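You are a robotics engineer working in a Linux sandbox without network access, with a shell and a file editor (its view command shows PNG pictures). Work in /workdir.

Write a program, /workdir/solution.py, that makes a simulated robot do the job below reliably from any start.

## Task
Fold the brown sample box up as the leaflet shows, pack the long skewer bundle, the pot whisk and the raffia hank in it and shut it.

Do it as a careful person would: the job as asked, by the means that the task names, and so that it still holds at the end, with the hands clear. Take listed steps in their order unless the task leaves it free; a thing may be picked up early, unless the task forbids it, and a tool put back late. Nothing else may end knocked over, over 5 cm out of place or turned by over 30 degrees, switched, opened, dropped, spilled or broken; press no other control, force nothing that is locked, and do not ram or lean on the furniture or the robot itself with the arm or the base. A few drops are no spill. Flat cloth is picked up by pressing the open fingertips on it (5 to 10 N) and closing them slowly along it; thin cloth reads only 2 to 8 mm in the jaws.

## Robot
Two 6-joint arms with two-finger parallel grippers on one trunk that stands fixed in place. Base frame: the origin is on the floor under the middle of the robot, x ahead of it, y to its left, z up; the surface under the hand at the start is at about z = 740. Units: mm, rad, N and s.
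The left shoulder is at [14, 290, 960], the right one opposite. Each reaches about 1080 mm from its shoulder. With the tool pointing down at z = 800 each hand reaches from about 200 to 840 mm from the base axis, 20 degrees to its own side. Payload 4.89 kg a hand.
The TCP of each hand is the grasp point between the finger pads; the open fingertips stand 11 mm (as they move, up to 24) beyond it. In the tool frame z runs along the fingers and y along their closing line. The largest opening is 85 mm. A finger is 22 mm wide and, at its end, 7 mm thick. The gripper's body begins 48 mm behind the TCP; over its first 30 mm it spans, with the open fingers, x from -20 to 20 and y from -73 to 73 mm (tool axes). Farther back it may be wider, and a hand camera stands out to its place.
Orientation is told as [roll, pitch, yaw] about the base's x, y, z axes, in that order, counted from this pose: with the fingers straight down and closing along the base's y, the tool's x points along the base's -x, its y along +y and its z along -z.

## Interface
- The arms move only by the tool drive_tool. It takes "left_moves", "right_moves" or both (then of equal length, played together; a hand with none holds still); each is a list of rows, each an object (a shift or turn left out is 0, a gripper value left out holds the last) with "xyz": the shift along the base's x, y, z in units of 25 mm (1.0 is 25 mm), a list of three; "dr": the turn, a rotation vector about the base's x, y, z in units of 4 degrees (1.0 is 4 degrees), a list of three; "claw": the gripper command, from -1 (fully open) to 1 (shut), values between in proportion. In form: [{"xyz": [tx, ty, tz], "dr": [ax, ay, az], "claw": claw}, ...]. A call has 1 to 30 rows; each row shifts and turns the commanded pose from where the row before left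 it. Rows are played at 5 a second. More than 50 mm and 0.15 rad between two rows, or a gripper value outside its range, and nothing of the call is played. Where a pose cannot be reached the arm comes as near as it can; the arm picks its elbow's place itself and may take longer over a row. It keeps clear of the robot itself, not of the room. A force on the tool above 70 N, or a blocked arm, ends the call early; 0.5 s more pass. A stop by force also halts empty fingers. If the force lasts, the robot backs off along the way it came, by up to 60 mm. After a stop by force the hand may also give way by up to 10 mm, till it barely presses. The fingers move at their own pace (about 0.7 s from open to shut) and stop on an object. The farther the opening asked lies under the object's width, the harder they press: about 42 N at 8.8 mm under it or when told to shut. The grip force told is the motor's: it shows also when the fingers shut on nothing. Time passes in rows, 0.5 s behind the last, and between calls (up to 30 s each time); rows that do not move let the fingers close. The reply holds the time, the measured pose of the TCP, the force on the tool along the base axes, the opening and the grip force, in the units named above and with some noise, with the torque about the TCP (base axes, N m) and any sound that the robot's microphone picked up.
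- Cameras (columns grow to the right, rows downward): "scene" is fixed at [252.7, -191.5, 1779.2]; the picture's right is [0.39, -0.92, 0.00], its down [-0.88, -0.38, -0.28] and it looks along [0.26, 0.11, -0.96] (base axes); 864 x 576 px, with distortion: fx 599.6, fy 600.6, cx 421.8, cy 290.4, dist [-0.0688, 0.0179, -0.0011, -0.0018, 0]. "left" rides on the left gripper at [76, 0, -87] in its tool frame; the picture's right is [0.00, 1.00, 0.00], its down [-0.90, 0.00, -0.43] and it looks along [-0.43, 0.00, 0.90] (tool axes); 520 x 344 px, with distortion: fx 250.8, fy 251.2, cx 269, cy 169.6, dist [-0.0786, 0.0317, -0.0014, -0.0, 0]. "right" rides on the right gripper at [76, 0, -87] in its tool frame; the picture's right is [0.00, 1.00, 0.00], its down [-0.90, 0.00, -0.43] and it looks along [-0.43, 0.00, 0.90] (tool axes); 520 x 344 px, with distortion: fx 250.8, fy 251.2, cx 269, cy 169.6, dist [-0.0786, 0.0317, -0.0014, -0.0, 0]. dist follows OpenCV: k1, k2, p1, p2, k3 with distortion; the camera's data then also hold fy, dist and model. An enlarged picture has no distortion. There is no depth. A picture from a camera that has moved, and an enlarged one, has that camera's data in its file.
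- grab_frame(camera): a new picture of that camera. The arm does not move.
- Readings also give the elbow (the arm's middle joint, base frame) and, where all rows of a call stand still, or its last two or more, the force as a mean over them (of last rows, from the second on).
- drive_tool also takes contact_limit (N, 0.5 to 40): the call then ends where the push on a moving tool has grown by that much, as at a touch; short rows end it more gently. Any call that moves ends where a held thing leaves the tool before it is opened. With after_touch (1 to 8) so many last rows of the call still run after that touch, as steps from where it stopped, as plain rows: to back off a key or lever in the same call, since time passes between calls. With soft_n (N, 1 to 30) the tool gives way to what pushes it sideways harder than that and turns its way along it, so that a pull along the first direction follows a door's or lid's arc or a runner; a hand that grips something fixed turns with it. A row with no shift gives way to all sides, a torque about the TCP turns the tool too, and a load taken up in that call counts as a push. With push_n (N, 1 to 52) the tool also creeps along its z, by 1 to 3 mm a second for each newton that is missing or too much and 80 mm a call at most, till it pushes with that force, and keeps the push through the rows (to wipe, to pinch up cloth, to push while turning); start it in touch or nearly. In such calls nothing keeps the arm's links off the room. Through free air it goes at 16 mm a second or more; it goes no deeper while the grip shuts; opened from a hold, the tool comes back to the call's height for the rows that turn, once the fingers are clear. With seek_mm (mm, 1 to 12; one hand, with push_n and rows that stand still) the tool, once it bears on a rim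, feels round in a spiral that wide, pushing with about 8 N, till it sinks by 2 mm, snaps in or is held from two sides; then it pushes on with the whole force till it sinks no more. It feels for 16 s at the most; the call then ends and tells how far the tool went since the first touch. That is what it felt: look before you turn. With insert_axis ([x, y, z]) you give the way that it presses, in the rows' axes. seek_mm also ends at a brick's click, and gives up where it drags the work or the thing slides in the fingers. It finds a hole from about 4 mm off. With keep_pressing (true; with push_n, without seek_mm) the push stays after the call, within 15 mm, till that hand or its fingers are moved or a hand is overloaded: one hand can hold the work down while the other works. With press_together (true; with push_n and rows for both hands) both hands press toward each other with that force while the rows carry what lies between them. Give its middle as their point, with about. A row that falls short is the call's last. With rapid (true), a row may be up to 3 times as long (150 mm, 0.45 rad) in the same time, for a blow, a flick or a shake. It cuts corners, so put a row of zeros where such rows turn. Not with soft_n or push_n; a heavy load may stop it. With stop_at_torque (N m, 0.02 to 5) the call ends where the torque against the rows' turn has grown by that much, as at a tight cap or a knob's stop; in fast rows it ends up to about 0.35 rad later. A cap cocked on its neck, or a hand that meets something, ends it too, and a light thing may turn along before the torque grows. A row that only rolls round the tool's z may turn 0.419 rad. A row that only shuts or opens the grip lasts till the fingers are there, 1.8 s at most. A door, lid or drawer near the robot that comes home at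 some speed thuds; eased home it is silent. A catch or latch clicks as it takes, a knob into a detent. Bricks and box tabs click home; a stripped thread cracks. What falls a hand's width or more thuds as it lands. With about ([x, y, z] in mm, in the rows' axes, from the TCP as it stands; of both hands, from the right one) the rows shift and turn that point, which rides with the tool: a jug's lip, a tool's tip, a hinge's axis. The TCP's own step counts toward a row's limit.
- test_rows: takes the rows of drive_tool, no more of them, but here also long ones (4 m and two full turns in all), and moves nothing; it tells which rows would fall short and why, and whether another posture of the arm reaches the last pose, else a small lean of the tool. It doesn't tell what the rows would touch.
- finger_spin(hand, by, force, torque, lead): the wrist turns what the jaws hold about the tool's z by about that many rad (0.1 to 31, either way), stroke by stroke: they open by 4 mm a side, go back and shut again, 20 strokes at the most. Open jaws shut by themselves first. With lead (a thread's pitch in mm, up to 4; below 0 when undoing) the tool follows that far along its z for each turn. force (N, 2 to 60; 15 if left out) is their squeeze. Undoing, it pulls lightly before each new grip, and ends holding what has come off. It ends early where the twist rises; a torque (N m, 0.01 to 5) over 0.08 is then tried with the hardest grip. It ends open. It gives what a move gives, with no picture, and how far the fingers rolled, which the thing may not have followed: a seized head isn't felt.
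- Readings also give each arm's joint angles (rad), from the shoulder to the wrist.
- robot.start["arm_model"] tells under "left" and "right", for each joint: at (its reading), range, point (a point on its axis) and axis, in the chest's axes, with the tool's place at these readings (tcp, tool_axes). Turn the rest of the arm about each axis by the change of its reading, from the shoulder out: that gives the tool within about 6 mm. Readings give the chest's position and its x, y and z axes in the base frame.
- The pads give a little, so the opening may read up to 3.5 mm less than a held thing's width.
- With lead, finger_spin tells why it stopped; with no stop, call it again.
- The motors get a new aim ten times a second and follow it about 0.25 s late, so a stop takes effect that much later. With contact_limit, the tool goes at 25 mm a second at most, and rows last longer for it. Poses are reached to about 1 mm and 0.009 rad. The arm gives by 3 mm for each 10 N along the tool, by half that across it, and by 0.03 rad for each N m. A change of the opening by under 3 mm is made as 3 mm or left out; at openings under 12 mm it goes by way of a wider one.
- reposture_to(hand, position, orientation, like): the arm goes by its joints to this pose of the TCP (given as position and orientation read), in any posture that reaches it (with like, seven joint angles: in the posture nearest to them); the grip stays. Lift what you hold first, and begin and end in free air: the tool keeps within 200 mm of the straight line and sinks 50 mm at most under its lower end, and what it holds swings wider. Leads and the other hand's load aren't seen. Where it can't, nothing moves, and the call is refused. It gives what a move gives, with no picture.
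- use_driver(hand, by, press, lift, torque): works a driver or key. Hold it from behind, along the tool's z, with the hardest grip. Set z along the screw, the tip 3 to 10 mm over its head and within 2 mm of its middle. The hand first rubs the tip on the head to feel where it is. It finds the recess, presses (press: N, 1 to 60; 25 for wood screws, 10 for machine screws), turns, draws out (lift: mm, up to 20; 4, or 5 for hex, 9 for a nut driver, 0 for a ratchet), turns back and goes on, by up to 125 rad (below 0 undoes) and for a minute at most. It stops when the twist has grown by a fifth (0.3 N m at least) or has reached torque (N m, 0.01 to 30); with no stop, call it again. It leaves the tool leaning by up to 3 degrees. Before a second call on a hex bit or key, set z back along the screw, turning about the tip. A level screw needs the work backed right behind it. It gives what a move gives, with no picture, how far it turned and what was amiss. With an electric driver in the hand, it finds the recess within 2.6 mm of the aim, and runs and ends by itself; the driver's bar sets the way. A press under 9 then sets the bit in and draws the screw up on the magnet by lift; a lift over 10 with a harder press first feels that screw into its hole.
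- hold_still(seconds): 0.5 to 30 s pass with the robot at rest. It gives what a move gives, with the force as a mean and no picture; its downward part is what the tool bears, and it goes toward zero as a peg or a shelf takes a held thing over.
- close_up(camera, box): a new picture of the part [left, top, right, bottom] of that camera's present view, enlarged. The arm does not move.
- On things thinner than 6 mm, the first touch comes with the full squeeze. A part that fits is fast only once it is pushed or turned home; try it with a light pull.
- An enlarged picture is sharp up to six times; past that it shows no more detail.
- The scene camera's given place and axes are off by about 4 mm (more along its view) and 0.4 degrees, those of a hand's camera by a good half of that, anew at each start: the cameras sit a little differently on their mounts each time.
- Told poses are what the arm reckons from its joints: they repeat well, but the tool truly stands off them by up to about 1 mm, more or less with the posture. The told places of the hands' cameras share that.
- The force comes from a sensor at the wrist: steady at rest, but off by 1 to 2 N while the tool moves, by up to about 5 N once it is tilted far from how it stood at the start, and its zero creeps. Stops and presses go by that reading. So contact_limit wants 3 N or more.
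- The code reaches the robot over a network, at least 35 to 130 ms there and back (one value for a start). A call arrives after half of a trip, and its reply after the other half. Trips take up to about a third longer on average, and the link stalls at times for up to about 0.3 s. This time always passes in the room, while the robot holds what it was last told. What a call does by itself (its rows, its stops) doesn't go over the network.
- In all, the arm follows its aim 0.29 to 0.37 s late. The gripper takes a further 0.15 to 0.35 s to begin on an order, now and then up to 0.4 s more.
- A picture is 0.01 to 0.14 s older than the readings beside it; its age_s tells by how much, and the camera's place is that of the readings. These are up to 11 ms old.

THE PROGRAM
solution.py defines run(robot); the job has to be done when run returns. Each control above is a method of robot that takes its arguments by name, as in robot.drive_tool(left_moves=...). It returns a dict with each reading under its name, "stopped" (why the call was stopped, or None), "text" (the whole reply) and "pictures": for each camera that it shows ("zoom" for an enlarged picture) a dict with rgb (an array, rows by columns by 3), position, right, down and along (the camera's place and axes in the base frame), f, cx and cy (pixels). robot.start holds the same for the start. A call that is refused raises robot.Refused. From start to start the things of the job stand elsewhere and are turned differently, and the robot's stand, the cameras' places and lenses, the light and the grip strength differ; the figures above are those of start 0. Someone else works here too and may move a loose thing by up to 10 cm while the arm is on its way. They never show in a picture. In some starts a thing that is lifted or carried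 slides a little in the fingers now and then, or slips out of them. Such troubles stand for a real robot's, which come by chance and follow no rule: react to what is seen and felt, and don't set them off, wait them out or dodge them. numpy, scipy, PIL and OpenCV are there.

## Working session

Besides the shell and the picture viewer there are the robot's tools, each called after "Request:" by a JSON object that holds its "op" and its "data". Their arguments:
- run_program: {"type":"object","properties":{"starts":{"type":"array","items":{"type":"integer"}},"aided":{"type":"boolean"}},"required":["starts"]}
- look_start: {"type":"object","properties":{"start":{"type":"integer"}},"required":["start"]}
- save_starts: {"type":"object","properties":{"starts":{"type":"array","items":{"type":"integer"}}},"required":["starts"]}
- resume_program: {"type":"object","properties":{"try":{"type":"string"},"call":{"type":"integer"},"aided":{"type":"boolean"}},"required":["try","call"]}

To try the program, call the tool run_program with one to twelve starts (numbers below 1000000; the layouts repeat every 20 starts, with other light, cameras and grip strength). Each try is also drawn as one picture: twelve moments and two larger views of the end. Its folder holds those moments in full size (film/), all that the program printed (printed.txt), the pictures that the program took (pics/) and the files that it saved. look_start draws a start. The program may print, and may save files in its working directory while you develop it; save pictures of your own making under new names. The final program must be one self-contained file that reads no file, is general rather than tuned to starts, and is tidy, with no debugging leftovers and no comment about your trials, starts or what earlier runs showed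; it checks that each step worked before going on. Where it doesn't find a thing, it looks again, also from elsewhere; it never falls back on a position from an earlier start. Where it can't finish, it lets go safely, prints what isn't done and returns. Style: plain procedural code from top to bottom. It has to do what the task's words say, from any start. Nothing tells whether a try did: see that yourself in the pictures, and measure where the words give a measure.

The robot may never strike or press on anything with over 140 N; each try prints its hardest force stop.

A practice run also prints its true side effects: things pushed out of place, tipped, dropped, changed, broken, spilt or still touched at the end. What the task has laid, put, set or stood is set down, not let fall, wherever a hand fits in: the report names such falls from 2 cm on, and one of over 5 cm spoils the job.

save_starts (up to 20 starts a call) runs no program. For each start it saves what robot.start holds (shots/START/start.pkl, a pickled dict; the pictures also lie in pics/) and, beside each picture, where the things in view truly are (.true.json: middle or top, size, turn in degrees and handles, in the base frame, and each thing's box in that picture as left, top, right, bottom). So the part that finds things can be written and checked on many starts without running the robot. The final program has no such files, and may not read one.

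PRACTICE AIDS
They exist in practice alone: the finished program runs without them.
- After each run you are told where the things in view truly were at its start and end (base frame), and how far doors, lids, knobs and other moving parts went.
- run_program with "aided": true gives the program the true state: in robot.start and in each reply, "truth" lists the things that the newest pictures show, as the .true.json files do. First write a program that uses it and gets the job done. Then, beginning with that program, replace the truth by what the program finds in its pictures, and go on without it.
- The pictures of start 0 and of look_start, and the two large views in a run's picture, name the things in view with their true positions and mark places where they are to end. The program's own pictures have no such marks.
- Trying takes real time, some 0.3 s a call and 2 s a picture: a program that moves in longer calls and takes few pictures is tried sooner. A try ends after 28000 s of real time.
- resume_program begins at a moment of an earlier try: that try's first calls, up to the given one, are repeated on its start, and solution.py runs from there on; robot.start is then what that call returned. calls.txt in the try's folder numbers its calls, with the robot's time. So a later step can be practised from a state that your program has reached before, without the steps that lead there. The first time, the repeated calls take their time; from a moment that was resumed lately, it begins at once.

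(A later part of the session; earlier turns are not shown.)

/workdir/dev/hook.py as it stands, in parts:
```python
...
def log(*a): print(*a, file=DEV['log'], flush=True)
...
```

Request:
{"op": "run_program", "data": {"starts": [20,36,32,29], "aided": true}}

```text
start 20: the program ran to its end; ended at 587 s after 218 calls; force stops 1, the hardest at 70 N; side effects: sample box is still touched; picture: runs/046_start20/film.png
truly, at the start (base frame, mm): brown sample box middle [534.0, 144.0, 741.0], turned 2.0 degrees; long skewer bundle middle [497.0, -311.0, 755.0], turned 41.0 degrees; brown sample box inside top [534.0, 145.0, 743.0], turned 2.0 degrees; pot whisk middle [459.0, -264.0, 753.0], turned 41.0 degrees; raffia hank middle [419.0, -220.0, 753.0], turned 41.0 degrees; brown sample box right side middle [664.0, 148.0, 741.0], turned to 0.0 degrees (shut 90.0, open 0.0); brown sample box right back ear middle [661.0, 236.0, 741.0], turned to 0.0 degrees (shut 90.0, open 0.0); brown sample box back wall middle [531.0, 232.0, 741.0], turned to -0.0 degrees (shut 90.0, open 0.0); brown sample box right front ear middle [667.0, 59.0, 741.0], turned to 0.0 degrees (shut 90.0, open 0.0); leaflet middle [829.0, 49.0, 873.0], turned -92.0 degrees; brown sample box front wall middle [537.0, 55.0, 741.0], turned to -0.0 degrees (shut 90.0, open 0.0); brown sample box right lid wing middle [649.0, 321.0, 741.0], turned to 0.0 degrees (shut 90.0, open 0.0); brown sample box wall top middle [538.0, 33.0, 741.0], turned to -0.0 degrees (shut 90.0, open 0.0); brown sample box lid middle [528.0, 315.0, 741.0], turned to 0.0 degrees (shut 90.0, open 0.0); brown sample box inner wall middle [538.0, 11.0, 741.0], turned to 0.0 degrees (shut 90.0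, open 0.0); brown sample box left side middle [403.0, 139.0, 741.0], turned to 0.0 degrees (shut 90.0, open 0.0)
truly, at the end (base frame, mm): brown sample box middle [507.0, 163.0, 741.0], turned 1.0 degrees; brown sample box inside top [507.0, 164.0, 743.0], turned 1.0 degrees; pot whisk middle [459.0, -264.0, 753.0], turned 41.0 degrees; raffia hank middle [419.0, -220.0, 753.0], turned 41.0 degrees; brown sample box inner wall middle [508.0, 100.0, 761.0], turned to 86.3 degrees (shut 90.0, open 0.0); brown sample box wall top middle [508.0, 96.0, 779.0], turned to 92.6 degrees (shut 90.0, open 0.0); brown sample box front wall middle [509.0, 93.0, 761.0], turned to 89.2 degrees (shut 90.0, open 0.0); brown sample box lid flap middle [504.0, 396.0, 787.0], turned to 75.0 degrees (shut 90.0, open 0.0); brown sample box right side middle [619.0, 164.0, 761.0], turned to 90.0 degrees (shut 90.0, open 0.0); brown sample box left side middle [396.0, 161.0, 761.0], turned to 91.4 degrees (shut 90.0, open 0.0); brown sample box back wall middle [506.0, 250.0, 746.0], turned to 12.2 degrees (shut 90.0, open 0.0); brown sample box lid middle [505.0, 332.0, 761.0], turned to -1.9 degrees (shut 90.0, open 0.0); brown sample box right back ear middle [596.0, 229.0, 760.0], turned to 90.9 degrees (shut 90.0, open 0.0); brown sample box left back ear middle [417.0, 224.0, 760.0], turned to 98.8 degrees (shut 90.0, open 0.0); brown sample box right lid wing middle [611.0, 333.0, 775.0], turned to 93.2 degrees (shut 90.0, open 0.0); brown sample box left lid wing middle [398.0, 330.0, 775.0], turned to 90.1 degrees (shut 90.0, open 0.0)
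truly, parts that move: brown sample box right side turns from 90 (shut) to 0 (open) degrees: 0 at the start, 0 to 160.5 on the way, 90 at the end; brown sample box right back ear turns from 90 (shut) to 0 (open) degrees: 0 at the start, -78.5 to 172 on the way, 90.9 at the end; brown sample box back wall turns from 90 (shut) to 0 (open) degrees: -0 at the start, -0.1 to 45.2 on the way, 12.2 at the end; brown sample box right front ear turns from 90 (shut) to 0 (open) degrees: 0 at the start, -78.5 to 172 on the way, 89.5 at the end; brown sample box front wall turns from 90 (shut) to 0 (open) degrees: -0 at the start, -0 to 90.7 on the way, 89.2 at the end; brown sample box right lid wing turns from 90 (shut) to 0 (open) degrees: 0 at the start, 0 to 162.5 on the way, 93.2 at the end; brown sample box wall top turns from 90 (shut) to 0 (open) degrees: -0 at the start, -0 to 98.5 on the way, 92.6 at the end; brown sample box lid turns from 90 (shut) to 0 (open) degrees: 0 at the start, -3.6 to 12 on the way, -1.9 at the end
TROUBLE stopped in row 12 (left hand): the force on the tool passed its limit at 70 N (the readings are from after the stop); the commanded pose is now the measured one

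start 36: the program ran to its end; ended at 721 s after 283 calls; force stops 1, the hardest at 70 N; side effects: sample box lid is still touched; picture: runs/046_start36/film.png
truly, at the start (base frame, mm): brown sample box middle [438.0, 25.0, 741.0], turned -3.0 degrees; long skewer bundle middle [416.0, -248.0, 755.0], turned -106.0 degrees; brown sample box inside top [438.0, 27.0, 743.0], turned -3.0 degrees; pot whisk middle [473.0, -265.0, 753.0], turned -106.0 degrees; raffia hank middle [531.0, -280.0, 753.0], turned -106.0 degrees; brown sample box right side middle [569.0, 19.0, 741.0], turned to 0.0 degrees (shut 90.0, open 0.0); brown sample box right back ear middle [572.0, 106.0, 741.0], turned to 0.0 degrees (shut 90.0, open 0.0); brown sample box right front ear middle [564.0, -70.0, 741.0], turned to 0.0 degrees (shut 90.0, open 0.0); leaflet middle [789.0, 65.0, 873.0], turned -84.0 degrees; brown sample box back wall middle [442.0, 113.0, 741.0], turned to -0.0 degrees (shut 90.0, open 0.0); brown sample box front wall middle [434.0, -63.0, 741.0], turned to -0.0 degrees (shut 90.0, open 0.0); brown sample box right lid wing middle [567.0, 193.0, 741.0], turned to 0.0 degrees (shut 90.0, open 0.0); brown sample box wall top middle [433.0, -85.0, 741.0], turned to -0.0 degrees (shut 90.0, open 0.0); goods tray middle [473.0, -264.0, 746.0], turned -106.0 degrees; brown sample box inner wall middle [432.0, -107.0, 741.0], turned to 0.0 degrees (shut 90.0, open 0.0); brown sample box lid middle [446.0, 196.0, 741.0], turned to 0.0 degrees (shut 90.0, open 0.0)
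truly, at the end (base frame, mm): brown sample box middle [437.0, 126.0, 742.0], turned -3.0 degrees; long skewer bundle middle [416.0, -248.0, 755.0], turned -106.0 degrees; brown sample box inside top [437.0, 128.0, 743.0], turned -3.0 degrees; brown sample box left lid wing middle [325.0, 305.0, 741.0], turned to 0.0 degrees (shut 90.0, open 0.0); brown sample box right lid wing middle [552.0, 294.0, 755.0], turned to 90.1 degrees (shut 90.0, open 0.0); brown sample box lid middle [445.0, 297.0, 741.0], turned to 0.1 degrees (shut 90.0, open 0.0); brown sample box right back ear middle [530.0, 187.0, 760.0], turned to 91.3 degrees (shut 90.0, open 0.0); brown sample box back wall middle [441.0, 214.0, 741.0], turned to -0.1 degrees (shut 90.0, open 0.0); brown sample box left back ear middle [351.0, 196.0, 760.0], turned to 90.8 degrees (shut 90.0, open 0.0); brown sample box lid flap middle [449.0, 376.0, 741.0], turned to 0.1 degrees (shut 90.0, open 0.0); brown sample box right side middle [548.0, 120.0, 761.0], turned to 90.0 degrees (shut 90.0, open 0.0); brown sample box left side middle [326.0, 131.0, 761.0], turned to 89.9 degrees (shut 90.0, open 0.0); brown sample box inner wall middle [434.0, 64.0, 762.0], turned to 94.4 degrees (shut 90.0, open 0.0); brown sample box wall top middle [434.0, 60.0, 780.0], turned to 84.5 degrees (shut 90.0, open 0.0); brown sample box front wall middle [434.0, 57.0, 761.0], turned to 89.2 degrees (shut 90.0, open 0.0); pink t-shirt middle [767.0, 401.0, 772.0], its own corners (two of the hem, then the upper outer ends) [[846.0, 406.0, 741.0], [774.0, 397.0, 741.0], [718.0, 499.0, 741.0], [822.0, 324.0, 741.0]], the middle of its top edge [683.0, 423.0, 745.0], 21% lying open
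truly, parts that move: brown sample box right side turns from 90 (shut) to 0 (open) degrees: 0 at the start, 0 to 160.7 on the way, 90 at the end; brown sample box right back ear turns from 90 (shut) to 0 (open) degrees: 0 at the start, -78.9 to 172 on the way, 91.3 at the end; brown sample box right front ear turns from 90 (shut) to 0 (open) degrees: 0 at the start, -78.9 to 172 on the way, 89.5 at the end; brown sample box back wall turns from 90 (shut) to 0 (open) degrees: -0 at the start, -0.1 to 2.4 on the way, -0.1 at the end; brown sample box front wall turns from 90 (shut) to 0 (open) degrees: -0 at the start, -0 to 91.3 on the way, 89.2 at the end; brown sample box right lid wing turns from 90 (shut) to 0 (open) degrees: 0 at the start, 0 to 156.9 on the way, 90.1 at the end; brown sample box wall top turns from 90 (shut) to 0 (open) degrees: -0 at the start, -0 to 98 on the way, 84.5 at the end; brown sample box inner wall turns from 90 (shut) to 0 (open) degrees: 0 at the start, 0 to 112.6 on the way, 94.4 at the end
TROUBLE a hand cannot get to where it is needed

start 32: the program ran to its end; ended at 313 s after 122 calls; force stops 0; side effects: sample box is still touched; picture: runs/046_start32/film.png
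truly, at the start (base frame, mm): brown sample box middle [528.0, 156.0, 741.0], turned 31.0 degrees; long skewer bundle middle [411.0, -103.0, 755.0], turned -104.0 degrees; brown sample box inside top [527.0, 158.0, 743.0], turned 31.0 degrees; pot whisk middle [469.0, -119.0, 753.0], turned -104.0 degrees; raffia hank middle [527.0, -133.0, 753.0], turned -104.0 degrees; goods tray middle [469.0, -118.0, 746.0], turned -104.0 degrees; brown sample box left front ear middle [463.0, 13.0, 741.0], turned to 0.0 degrees (shut 90.0, open 0.0); brown sample box inner wall middle [597.0, 43.0, 741.0], turned to 0.0 degrees (shut 90.0, open 0.0); brown sample box right back ear middle [594.0, 299.0, 741.0], turned to 0.0 degrees (shut 90.0, open 0.0); brown sample box right side middle [640.0, 224.0, 741.0], turned to 0.0 degrees (shut 90.0, open 0.0); brown sample box wall top middle [585.0, 62.0, 741.0], turned to -0.0 degrees (shut 90.0, open 0.0); pink t-shirt middle [867.0, 401.0, 772.0], its own corners (two of the hem, then the upper outer ends) [[946.0, 405.0, 741.0], [874.0, 397.0, 741.0], [818.0, 499.0, 741.0], [922.0, 324.0, 741.0]], the middle of its top edge [783.0, 423.0, 745.0], 21% lying open; brown sample box front wall middle [574.0, 81.0, 741.0], turned to -0.0 degrees (shut 90.0, open 0.0); brown sample box right lid wing middle [541.0, 368.0, 741.0], turned to 0.0 degrees (shut 90.0, open 0.0); brown sample box right front ear middle [686.0, 148.0, 741.0], turned to 0.0 degrees (shut 90.0, open 0.0); brown sample box left side middle [416.0, 89.0, 741.0], turned to 0.0 degrees (shut 90.0, open 0.0)
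truly, at the end (base frame, mm): brown sample box middle [503.0, 187.0, 741.0], turned 0.0 degrees; long skewer bundle middle [411.0, -103.0, 755.0], turned -104.0 degrees; brown sample box inside top [503.0, 189.0, 743.0], turned 0.0 degrees; pot whisk middle [469.0, -119.0, 753.0], turned -104.0 degrees; raffia hank middle [527.0, -133.0, 753.0], turned -104.0 degrees; brown sample box back wall middle [503.0, 276.0, 742.0], turned to 0.0 degrees (shut 90.0, open 0.0); brown sample box lid middle [503.0, 359.0, 742.0], turned to -0.0 degrees (shut 90.0, open 0.0); brown sample box right back ear middle [629.0, 269.0, 760.0], turned to -41.1 degrees (shut 90.0, open 0.0); brown sample box right side middle [614.0, 187.0, 761.0], turned to 90.1 degrees (shut 90.0, open 0.0); brown sample box left back ear middle [376.0, 269.0, 760.0], turned to -42.1 degrees (shut 90.0, open 0.0); brown sample box left side middle [391.0, 187.0, 761.0], turned to 87.8 degrees (shut 90.0, open 0.0); brown sample box right front ear middle [591.0, 122.0, 760.0], turned to 91.2 degrees (shut 90.0, open 0.0); brown sample box front wall middle [503.0, 99.0, 742.0], turned to 1.1 degrees (shut 90.0, open 0.0); brown sample box left front ear middle [414.0, 123.0, 761.0], turned to 93.8 degrees (shut 90.0, open 0.0); brown sample box right lid wing middle [624.0, 361.0, 742.0], turned to 0.0 degrees (shut 90.0, open 0.0); brown sample box left lid wing middle [382.0, 361.0, 742.0], turned to 0.0 degrees (shut 90.0, open 0.0)
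truly, parts that move: brown sample box left front ear turns from 90 (shut) to 0 (open) degrees: 0 at the start, -78.9 to 172 on the way, 93.8 at the end; brown sample box inner wall turns from 90 (shut) to 0 (open) degrees: 0 at the start, 0 to 14.8 on the way, 0.4 at the end; brown sample box right back ear turns from 90 (shut) to 0 (open) degrees: 0 at the start, -78.6 to 0 on the way, -41.1 at the end; brown sample box right side turns from 90 (shut) to 0 (open) degrees: 0 at the start, 0 to 160.6 on the way, 90.1 at the end; brown sample box wall top turns from 90 (shut) to 0 (open) degrees: -0 at the start, -0 to 49.2 on the way, 21.4 at the end; brown sample box front wall turns from 90 (shut) to 0 (open) degrees: -0 at the start, -0 to 1.1 on the way, 1.1 at the end; brown sample box right lid wing turns from 90 (shut) to 0 (open) degrees: 0 at the start, 0 to 0 on the way, 0 at the end; brown sample box right front ear turns from 90 (shut) to 0 (open) degrees: 0 at the start, -78.6 to 172 on the way, 91.2 at the end
TROUBLE the box cannot be made out

start 29: the program ran to its end; ended at 214 s after 102 calls; force stops 0; side effects: none; picture: runs/046_start29/film.png
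truly, at the start (base frame, mm): brown sample box middle [469.0, 63.0, 741.0], turned -160.0 degrees; long skewer bundle middle [558.0, -319.0, 755.0], turned 93.0 degrees; brown sample box inside top [470.0, 62.0, 743.0], turned -160.0 degrees; pot whisk middle [498.0, -321.0, 753.0], turned 93.0 degrees; raffia hank middle [438.0, -325.0, 753.0], turned 93.0 degrees; brown sample box left side middle [592.0, 107.0, 741.0], turned to 0.0 degrees (shut 90.0, open 0.0); brown sample box left back ear middle [621.0, 25.0, 741.0], turned to 0.0 degrees (shut 90.0, open 0.0); brown sample box left front ear middle [562.0, 191.0, 741.0], turned to 0.0 degrees (shut 90.0, open 0.0); brown sample box left lid wing middle [641.0, -60.0, 741.0], turned to 0.0 degrees (shut 90.0, open 0.0); goods tray middle [498.0, -322.0, 746.0], turned 93.0 degrees; leaflet middle [855.0, 16.0, 873.0], turned -92.0 degrees; brown sample box back wall middle [499.0, -20.0, 741.0], turned to -0.0 degrees (shut 90.0, open 0.0); brown sample box front wall middle [439.0, 146.0, 741.0], turned to -0.0 degrees (shut 90.0, open 0.0); brown sample box wall top middle [432.0, 168.0, 741.0], turned to -0.0 degrees (shut 90.0, open 0.0); brown sample box inner wall middle [424.0, 188.0, 741.0], turned to 0.0 degrees (shut 90.0, open 0.0); brown sample box lid middle [527.0, -98.0, 741.0], turned to 0.0 degrees (shut 90.0, open 0.0)
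truly, at the end (base frame, mm): brown sample box middle [477.0, 106.0, 742.0], turned -162.0 degrees; long skewer bundle middle [558.0, -319.0, 755.0], turned 93.0 degrees; brown sample box inside top [477.0, 104.0, 743.0], turned -162.0 degrees; pot whisk middle [498.0, -321.0, 753.0], turned 93.0 degrees; raffia hank middle [438.0, -325.0, 753.0], turned 93.0 degrees
truly, parts that move: brown sample box left side turns from 90 (shut) to 0 (open) degrees: 0 at the start, 0 to 0 on the way, 0 at the end; brown sample box left back ear turns from 90 (shut) to 0 (open) degrees: 0 at the start, 0 to 0 on the way, 0 at the end; brown sample box left front ear turns from 90 (shut) to 0 (open) degrees: 0 at the start, 0 to 0 on the way, 0 at the end; brown sample box left lid wing turns from 90 (shut) to 0 (open) degrees: 0 at the start, 0 to 0 on the way, 0 at the end; brown sample box back wall turns from 90 (shut) to 0 (open) degrees: -0 at the start, -0 to -0 on the way, -0 at the end; brown sample box front wall turns from 90 (shut) to 0 (open) degrees: -0 at the start, -0 to -0 on the way, -0 at the end; brown sample box wall top turns from 90 (shut) to 0 (open) degrees: -0 at the start, -0 to -0 on the way, 0 at the end; brown sample box inner wall turns from 90 (shut) to 0 (open) degrees: 0 at the start, 0 to 0 on the way, 0 at the end
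TROUBLE the flat box cannot be laid square
```

```bash
cd /workdir
echo "--29"; grep -v "LOCATE\|lay_square" runs/046_start29/log.txt | sed -n 14,40p | cut -c1-170; echo "--32"; grep "calib\|LOCATE\|rise\|gap" runs/046_start32/log.txt | cut -c1-150
```

```text
--29
[18] feel_table:497 R(-0.0,-0.7,2.6) F(-1,0,1) w0.0/30N |d 0.3,-1.4,0.0  // stopped in row 14 (right hand): the force on the tool changed by as much as was asked; the
[19] feel_table:501 R(77.1,215.4,462.0) F(-0,0,-1) w85.2 |d 0.3,-1.6,0.2 
[20] slide_blank:538 L(-130.4,-130.3,199.5) F(-0,0,-0) w0.0/32N R(155.7,128.2,199.2) F(-0,0,-0) w0.0/32N |d 0.3,-1.4,0.0 
[23] slide_blank:541 L(-130.7,-130.9,11.5) F(-0,1,0) w0.0/32N R(155.2,127.8,11.3) F(1,0,-0) w0.0/33N |d -0.2,-0.8,0.1 
[24] slide_blank:542 L(-130.6,-131.1,-0.1) F(0,0,3) w0.0/32N R(155.4,128.1,0.1) F(1,1,5) w0.0/32N |d -0.2,-0.8,0.1 
[25] slide_blank:546 L(-128.0,-127.7,-0.1) F(2,0,4) w0.0/32N R(148.2,124.6,0.2) F(-1,-1,1) w0.0/32N |d -0.2,-0.8,0.1  // stopped in row 4 (right hand): the force on the t
[26] slide_blank:549 L(-127.3,-128.2,198.8) F(0,0,-0) w0.0/32N R(149.1,124.4,198.9) F(0,-0,-1) w0.0/32N |d -0.2,-0.8,0.1 
[30] slide_blank:538 L(-130.9,-132.0,198.4) F(-0,0,0) w0.0/33N R(154.1,127.4,198.8) F(-0,-0,-1) w0.0/33N |d -0.1,-0.6,0.1 
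[33] slide_blank:541 L(-130.9,-132.1,10.1) F(-0,1,0) w0.0/32N R(154.6,127.2,10.7) F(0,-0,-1) w0.0/32N |d -0.2,-1.0,0.1 
[34] slide_blank:542 L(-130.9,-132.1,0.1) F(-0,0,5) w0.0/32N R(154.6,127.2,0.0) F(1,0,5) w0.0/32N |d -0.2,-1.0,0.1 
[35] slide_blank:546 L(-130.6,-131.8,0.1) F(0,1,3) w0.0/33N R(152.8,126.5,0.0) F(-1,-1,3) w0.0/33N |d -0.2,-1.0,0.1  // stopped in row 3 (right hand): the force on the to
[36] slide_blank:549 L(-130.6,-132.2,197.8) F(-0,1,-1) w0.0/33N R(153.9,127.0,197.4) F(0,0,-1) w0.0/32N |d -0.2,-1.0,0.1 
[40] slide_blank:538 L(-131.7,-130.6,197.8) F(-0,1,-0) w0.0/33N R(154.0,127.9,197.4) F(-0,1,-0) w0.0/32N |d -0.1,-0.7,0.1 
[41] slide_blank:538 L(-131.1,-131.2,199.6) F(-0,1,-0) w0.0/32N R(153.4,127.7,201.0) F(-0,0,-1) w0.0/32N |d -0.1,-0.7,0.1 
[44] slide_blank:541 L(-130.8,-131.2,11.9) F(-1,1,0) w0.0/32N R(153.3,127.9,11.9) F(0,0,-1) w0.0/32N |d -0.1,-0.8,0.1 
[45] slide_blank:542 L(-131.3,-131.2,-0.1) F(0,-0,3) w0.0/32N R(153.7,127.7,0.1) F(1,1,2) w0.0/32N |d -0.1,-0.8,0.1 
[46] slide_blank:546 L(-125.4,-126.2,-0.2) F(0,1,-0) w0.0/33N R(143.8,122.8,-0.1) F(-1,-1,0) w0.0/32N |d -0.1,-0.8,0.1  // stopped in row 5 (right hand): the force on the
[47] slide_blank:549 L(-124.2,-126.9,199.7) F(-1,0,-0) w0.0/32N R(145.3,122.9,200.4) F(-0,0,-1) w0.0/32N |d -0.1,-0.8,0.1 
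[51] slide_blank:538 L(-129.7,-130.5,198.6) F(-0,1,-0) w0.0/31N R(153.7,128.1,199.6) F(0,-0,-0) w0.0/32N |d -0.2,-0.8,0.1 
[54] slide_blank:541 L(-130.3,-130.5,11.0) F(-1,1,-0) w0.0/30N R(153.9,128.6,11.6) F(-0,0,-0) w0.0/32N |d -0.2,-1.0,0.1 
[55] slide_blank:542 L(-130.0,-130.8,-0.1) F(0,0,3) w0.0/30N R(153.7,128.6,0.3) F(-0,0,2) w0.0/32N |d -0.2,-1.0,0.1 
[56] slide_blank:546 L(-129.0,-129.2,-0.0) F(0,1,3) w0.0/30N R(151.1,126.8,0.1) F(-1,-0,1) w0.0/32N |d -0.2,-1.0,0.1  // stopped in row 3 (right hand): the force on the t
[57] slide_blank:549 L(-128.8,-129.3,198.6) F(-0,0,-0) w0.0/30N R(152.4,126.8,199.2) F(1,0,-1) w0.0/33N |d -0.2,-1.0,0.1 
[61] slide_blank:538 L(-130.7,-130.6,198.0) F(-1,-0,0) w0.0/32N R(153.1,128.2,198.9) F(-0,1,-1) w0.0/30N |d -0.1,-0.6,0.1 
[64] slide_blank:541 L(-131.0,-130.9,10.6) F(-1,1,0) w0.0/32N R(153.6,127.7,11.3) F(0,0,-0) w0.0/30N |d -0.3,-1.0,0.1 
[65] slide_blank:542 L(-130.9,-131.0,-0.1) F(1,-0,7) w0.0/32N R(153.6,127.8,0.1) F(1,0,4) w0.0/30N |d -0.3,-1.0,0.1 
[66] slide_blank:546 L(-130.6,-130.6,-0.1) F(1,1,3) w0.0/32N R(152.3,126.5,0.1) F(-2,-1,2) w0.0/30N |d -0.3,-1.0,0.1  // stopped in row 3 (right hand): the force on the t
--32
  calib left [-0.8 -0.6 -1.1 -0.3 -0.5 -0.3] share 0.91 err 0.5,1.6,0.3
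  calib right [ 0.9 -1.3 -2.4 -0.7 -0.6 -1. ] share 0.90 err -0.4,0.7,0.2
  [22] LOCATE True 0.90 at 528.0,156.9,31.2 err 0.1,0.6,0.1 
  [30] LOCATE True 0.92 at 522.7,187.2,32.7 err -0.3,1.2,-0.3 
  [33] LOCATE True 0.81 at 522.8,187.0,32.7 err -0.0,0.6,-0.1 
  [40] LOCATE True 0.96 at 519.1,190.4,25.8 err 0.1,1.4,-0.2 
  [43] LOCATE True 0.91 at 519.0,189.9,25.8 err 0.0,0.5,-0.1 
  [50] LOCATE True 0.95 at 519.1,190.1,25.8 err 0.1,1.1,-0.2 
  [53] LOCATE True 0.91 at 519.1,189.9,25.8 err 0.1,0.5,-0.1 
  [61] LOCATE True 1.00 at 498.0,185.5,0.5 err 0.0,1.5,-0.5 
rise {'left': np.float64(0.3361460763804871), 'right': np.float64(0.5360006591646425)}
  [66] LOCATE True 0.96 at 498.7,185.4,0.6 err 0.3,1.4,-0.2 FS=-1(0) FFE=-0(0) FBE=0(0)
[67] prise:588 L(121.5,-0.3,10.3) F(0,0,0) w70.8 |d -0.3,-1.4,0.2 
[68] prise:590 L(111.4,-0.2,4.0) F(18,1,1) w73.3/9N |d -0.3,-1.2,0.2 FS=2
[69] prise:593 L(97.2,0.3,32.4) F(12,1,7) w72.8/7N |d -0.5,-0.8,0.3 FS=52
[70] prise:594 L(121.8,-0.2,8.6) F(0,1,0) w70.8 |d -0.5,-0.8,0.3 FS=23
  [76] LOCATE True 0.97 at 498.5,185.7,0.6 err 0.1,0.7,-0.1 FS=90(90) FFE=-42(-41) FBE=-41(-41)
  [82] LOCATE True 0.97 at 498.5,185.3,0.6 err 0.1,1.1,-0.2 NS=-0(0) NFE=-0(0) NBE=0(0)
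[83] prise:588 L(-122.5,0.6,9.9) F(0,0,0) w70.4 |d -0.1,-0.5,0.2 
[84] prise:590 L(-109.9,0.2,2.5) F(-17,0,9) w73.3/12N |d 2.9,-0.3,-0.3 
[85] prise:593 L(-96.1,0.5,29.2) F(-14,2,7) w72.8/10N |d 5.1,-0.1,-0.4 NS=45
[86] prise:594 L(-122.2,0.0,8.0) F(0,0,0) w70.4 |d 5.1,-0.1,-0.4 NS=19
  [92] LOCATE True 0.96 at 504.2,186.4,0.4 err 0.6,1.0,0.3 NS=89(89) NFE=-43(-42) NBE=-42(-42)
  [98] LOCATE True 0.92 at 500.4,184.5,0.2 err -0.4,-0.7,0.1 
  [105] LOCATE True 0.89 at 501.6,185.3,0.1 err -0.2,-0.7,0.1 FFE=90(91)
  [112] LOCATE True 0.92 at 501.8,185.5,0.0 err -0.4,-0.5,0.0 NFE=90(94)
[113] prise:588 R(-0.4,-124.1,11.4) F(-0,0,0) w70.4 |d 0.4,0.5,-0.0 
[114] prise:590 R(-0.0,-112.4,3.2) F(0,-16,4) w72.8/10N |d 0.4,0.5,-0.0 
[115] prise:593 R(0.3,-88.1,40.9) F(-0,-9,6) w71.9/6N |d 1.0,2.7,-0.0 WT=49 IW=15
[116] prise:594 R(-0.6,-123.9,9.8) F(0,1,0) w70.4 |d 1.0,2.5,-0.0 WT=21
  [118] LOCATE False 0.49 at 501.8,185.5,0.0 err -1.0,-2.5,0.0 FW=0(1) WT=0(21) IW=0(0)
  [120] LOCATE False 0.42 at 501.8,185.5,0.0 err -1.0,-1.7,0.0 FW=0(1) WT=0(21) IW=0(0)
  [122] LOCATE False 0.44 at 501.8,185.5,0.0 err -1.0,-1.5,0.0 FW=0(1) WT=0(21) IW=0(0)
```

```bash
cd /workdir && echo "--20"; grep "calib\|LOCATE\|rise\|gap\|checkp" runs/046_start20/log.txt | cut -c1-130; tail -14 runs/046_start20/log.txt | cut -c1-190
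```

```text
--20
  calib left [ 1.2  0.7 -4.4 -0.8  1.4  0.5] share 0.98 err 0.5,-1.2,0.2
  calib right [ 0.2 -1.6 -1.5  0.5 -0.8 -0.1] share 0.98 err -0.5,0.2,0.2
  [22] LOCATE True 0.97 at 533.8,143.0,2.0 err 0.2,-0.8,0.0 
  [30] LOCATE True 1.00 at 496.7,159.6,0.7 err 0.7,-0.4,-0.3 
== checkpoint lay_square call 30 t=75.0
rise {'left': np.float64(0.9362430215142012), 'right': np.float64(0.836339966841706)}
  [35] LOCATE True 0.97 at 497.2,159.0,0.8 err 0.6,-1.0,0.0 FS=-2(0) FFE=-0(0) FBE=-0(0)
[36] prise:588 L(122.4,0.8,10.7) F(-0,0,-0) w70.4 |d -0.6,1.0,-0.0 
[37] prise:590 L(112.0,1.1,3.5) F(19,-0,0) w72.4/10N |d -0.6,1.0,-0.0 
[38] prise:593 L(98.1,1.2,32.2) F(11,2,6) w71.9/7N |d -0.8,1.0,-0.0 FS=51
[39] prise:594 L(122.1,1.6,8.9) F(0,-0,0) w70.4 |d -0.6,1.0,-0.0 FS=23
  [45] LOCATE True 0.97 at 497.1,159.3,0.8 err 0.5,-0.7,0.0 FS=90(90) FFE=-42(-41) FBE=-41(-41)
  [52] LOCATE True 0.97 at 497.5,159.3,0.8 err 0.7,-0.7,-0.0 NS=-1(0) NFE=-0(0) NBE=-0(0)
[53] prise:588 L(-122.5,0.6,12.0) F(0,-0,-0) w70.4 |d -0.7,0.7,0.0 
[54] prise:590 L(-110.3,0.7,3.3) F(-15,1,5) w72.8/9N |d 2.1,0.7,-0.5 
[55] prise:593 L(-95.4,0.5,30.1) F(-13,3,6) w72.4/9N |d 5.9,1.1,-0.6 NS=46
[56] prise:594 L(-122.4,-0.4,9.5) F(1,0,-0) w70.4 |d 5.9,1.1,-0.6 NS=19
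  [62] LOCATE True 0.97 at 503.6,159.2,0.6 err 0.2,-1.8,0.4 NS=88(87) NFE=-43(-42) NBE=-42(-42)
== checkpoint fold_sides call 63 t=165.3
  [68] LOCATE True 0.98 at 500.5,159.8,0.5 err -0.1,-0.4,0.3 
  [75] LOCATE True 0.99 at 501.9,160.0,0.5 err -0.5,-0.2,0.3 FFE=90(91)
  [82] LOCATE True 1.00 at 502.8,160.3,0.4 err 0.2,0.1,0.3 NFE=90(91)
== checkpoint fold_ears_front call 82 t=215.9
[83] prise:588 R(0.5,-122.8,12.1) F(-0,-0,0) w70.0 |d -0.2,-0.1,-0.3 
[84] prise:590 R(1.0,-112.1,3.5) F(-1,-21,4) w72.8/11N |d 0.0,0.7,-0.3 
[85] prise:593 R(1.3,-89.4,40.7) F(-2,-10,7) w71.5/7N |d 0.4,1.9,-0.4 WT=48 IW=15
[86] prise:594 R(0.5,-122.4,10.1) F(-0,-0,1) w70.0 |d 0.4,1.9,-0.4 WT=21
  [88] LOCATE True 0.91 at 502.7,161.8,0.5 err -0.7,-0.0,0.4 FW=2(1) WT=21(21) IW=1(1)
  [96] LOCATE True 0.99 at 503.8,161.8,0.5 err 0.4,0.6,0.4 FW=50(52) WT=37(56) IW=27(1)
  [110] LOCATE True 0.80 at 503.6,161.8,0.4 err 0.2,0.6,0.3 FW=89(89) WT=90(77) IW=90(102)
  [115] LOCATE True 0.80 at 503.7,162.1,0.5 err 0.3,0.9,0.4 FW=88(89) WT=90(93) IW=90(86)
== checkpoint fold_front call 115 t=308.6
  [121] LOCATE True 1.00 at 502.5,158.9,0.6 err 1.1,-1.9,0.4 
  [128] LOCATE True 1.00 at 502.7,159.2,0.6 err 1.1,-1.6,0.4 FBE=90(91)
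  [135] LOCATE True 1.00 at 503.9,158.9,0.6 err 1.1,-1.5,0.6 NBE=90(91)
  [142] LOCATE True 1.00 at 504.4,158.4,0.7 err 1.0,-1.8,0.5 NBE=90(96)
  [149] LOCATE True 1.00 at 505.2,158.7,0.4 err 1.4,-1.3,0.4 NBE=90(99)
== checkpoint fold_ears_back call 149 t=400.5
  [155] LOCATE True 1.00 at 503.7,159.6,0.2 err 0.5,-0.5,0.2 FW=0(0)
[156] prise:588 L(109.5,178.8,12.3) F(1,0,-0) w70.0 |d -0.4,0.4,-0.2 
[157] prise:588 L(109.2,181.8,10.9) F(1,1,-1) w70.0 |d -0.4,0.4,-0.2 
[158] prise:590 L(98.7,183.0,4.0) F(19,2,-0) w72.4/10N |d -0.4,1.4,0.0 FW=2
[159] prise:593 L(87.3,182.6,26.6) F(11,4,4) w71.9/7N |d -0.4,1.4,0.0 FW=52
[160] prise:594 L(109.4,181.4,7.9) F(-0,0,-1) w70.0 |d -0.4,1.4,0.0 FW=24
  [166] LOCATE True 1.00 at 503.5,160.2,0.5 err 0.3,-0.6,0.3 FW=93(93)
  [172] LOCATE True 1.00 at 506.0,160.0,1.0 err 2.4,-1.1,0.7 NW=2(0)
[173] prise:588 L(-109.7,182.5,10.2) F(0,1,-1) w70.4 |d -2.5,1.0,-0.7 
[174] prise:590 L(-97.4,182.5,2.8) F(-18,3,9) w73.3/12N |d 0.5,1.2,-0.9 
[175] prise:593 L(-87.0,182.3,22.9) F(-16,6,6) w72.8/10N |d 3.2,1.5,-0.9 NW=42
[176] prise:594 L(-109.7,181.0,8.2) F(1,1,-1) w70.4 |d 3.2,1.5,-0.9 NW=18
  [182] LOCATE True 1.00 at 511.9,160.6,1.0 err 2.7,-1.4,1.0 NW=90(90)
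  [188] LOCATE True 1.00 at 506.1,160.3,0.8 err 1.3,-0.7,0.5 FLA=2(0)
[189] prise:588 L(1.0,236.2,9.9) F(1,1,-0) w69.3 |d -0.8,0.7,-0.5 
[190] prise:590 L(2.1,227.5,2.8) F(2,25,2) w73.7/12N |d 0.1,-0.3,0.0 
[191] prise:593 L(2.0,218.4,24.5) F(1,15,4) w72.8/9N |d 0.4,-0.3,-0.0 FLA=46
[192] prise:594 L(0.7,237.1,7.5) F(1,1,-1) w70.4 |d 0.4,-0.3,-0.0 FLA=20
  [197] LOCATE True 1.00 at 508.2,160.1,1.0 err 1.7,0.1,0.2 FLA=95(75)
== checkpoint fold_lid_edges call 198 t=529.0
  [203] LOCATE True 0.50 at 507.6,166.7,0.9 err 1.2,6.3,0.0 BW=-0(0) LID=-0(0)
  hands gap -34 wrist/wrist
  [210] LOCATE True 1.00 at 508.5,162.5,1.0 err 1.3,-0.7,0.1 BW=10(12) LID=-1(-2)
  hands gap -37 wrist/wrist
  [217] LOCATE True 1.00 at 509.0,162.2,1.2 err 1.8,-0.6,0.3 BW=11(12) LID=-2(-2)
[207] lift_by_flap:784 L(0.2,139.0,169.7) F(1,0,0) w29.9 |d -0.4,-3.5,0.0 BW=12 LID=-2
[208] look:440 L(5.0,127.2,323.3) F(-0,2,-1) w85.1 |d -0.4,-3.5,0.0 
[209] look:440 L(0.1,184.2,282.9) F(0,1,0) w85.1 |d -0.4,-3.5,0.0 
  [210] LOCATE True 1.00 at 508.5,162.5,1.0 err 1.3,-0.7,0.1 BW=10(12) LID=-1(-2)
[211] lift_by_flap:780 L(0.7,231.7,46.6) F(0,0,-1) w29.9 |d -1.3,0.7,-0.1 FLA=75
[212] lift_by_flap:781 L(0.2,235.3,13.7) F(1,3,1) w2.9/38N |d -1.3,0.3,-0.1 BW=6 FLA=94
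  hands gap -37 wrist/wrist
[213] lift_by_flap:783 L(0.3,162.2,138.8) F(-0,1,2) w2.9/38N |d -1.3,0.3,-0.1 BW=45 LID=12 FLA=90 // left hand out of reach, approached as far as the arm can: row 11 (row 11: the arm would m
[214] lift_by_flap:784 L(0.7,140.0,171.1) F(1,-1,1) w29.9 |d -1.3,0.3,-0.1 BW=12 LID=-2
[215] look:440 L(4.9,128.6,326.7) F(0,2,-2) w84.7 |d -1.3,0.3,-0.1 
[216] look:440 L(0.8,183.8,281.0) F(1,0,-0) w84.7 |d -1.3,0.3,-0.1 
  [217] LOCATE True 1.00 at 509.0,162.2,1.2 err 1.8,-0.6,0.3 BW=11(12) LID=-2(-2)
[218] push_back_wall_up:792 L(1.1,278.9,8.1) F(-0,-0,-2) w0.0 |d -1.6,0.4,-0.3 FLA=75 // stopped in row 12 (left hand): the force on the tool passed its limit at 70 N (the reading
TROUBLE stopped in row 12 (left hand): the force on the tool passed its limit at 70 N (the readings are from after the stop); the commanded pose is now the measured one
```

```bash
cd /workdir && wc -l src/*.py dev/*.py && cat build.py
```

```text
  261 src/a_core.py
  182 src/b_see.py
  125 src/c_stage.py
  258 src/d_fold.py
    9 src/f_run.py
   21 dev/cam.py
   56 dev/clear.py
   10 dev/d_all.py
    9 dev/d_push.py
    5 dev/d_stage.py
   36 dev/dry.py
   81 dev/hook.py
  113 dev/lib.py
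    2 dev/off.py
   27 dev/offl.py
   16 dev/sheet.py
  139 dev/steps.py
   14 dev/t1.py
   17 dev/top.py
 1381 total
"""build.py            -> final solution.py
   build.py driver.py  -> program + dev hook + driver"""
import sys, glob
s = ''.join(open(f).read() for f in sorted(glob.glob('/workdir/src/[a-z]_*.py')))
if len(sys.argv) > 1: s += '\n\n' + open('/workdir/dev/hook.py').read() + '\n\n' + open(sys.argv[1]).read()
compile(s, 'solution.py', 'exec'); open('/workdir/solution.py', 'w').write(s); print(len(s.splitlines()), 'lines')
```

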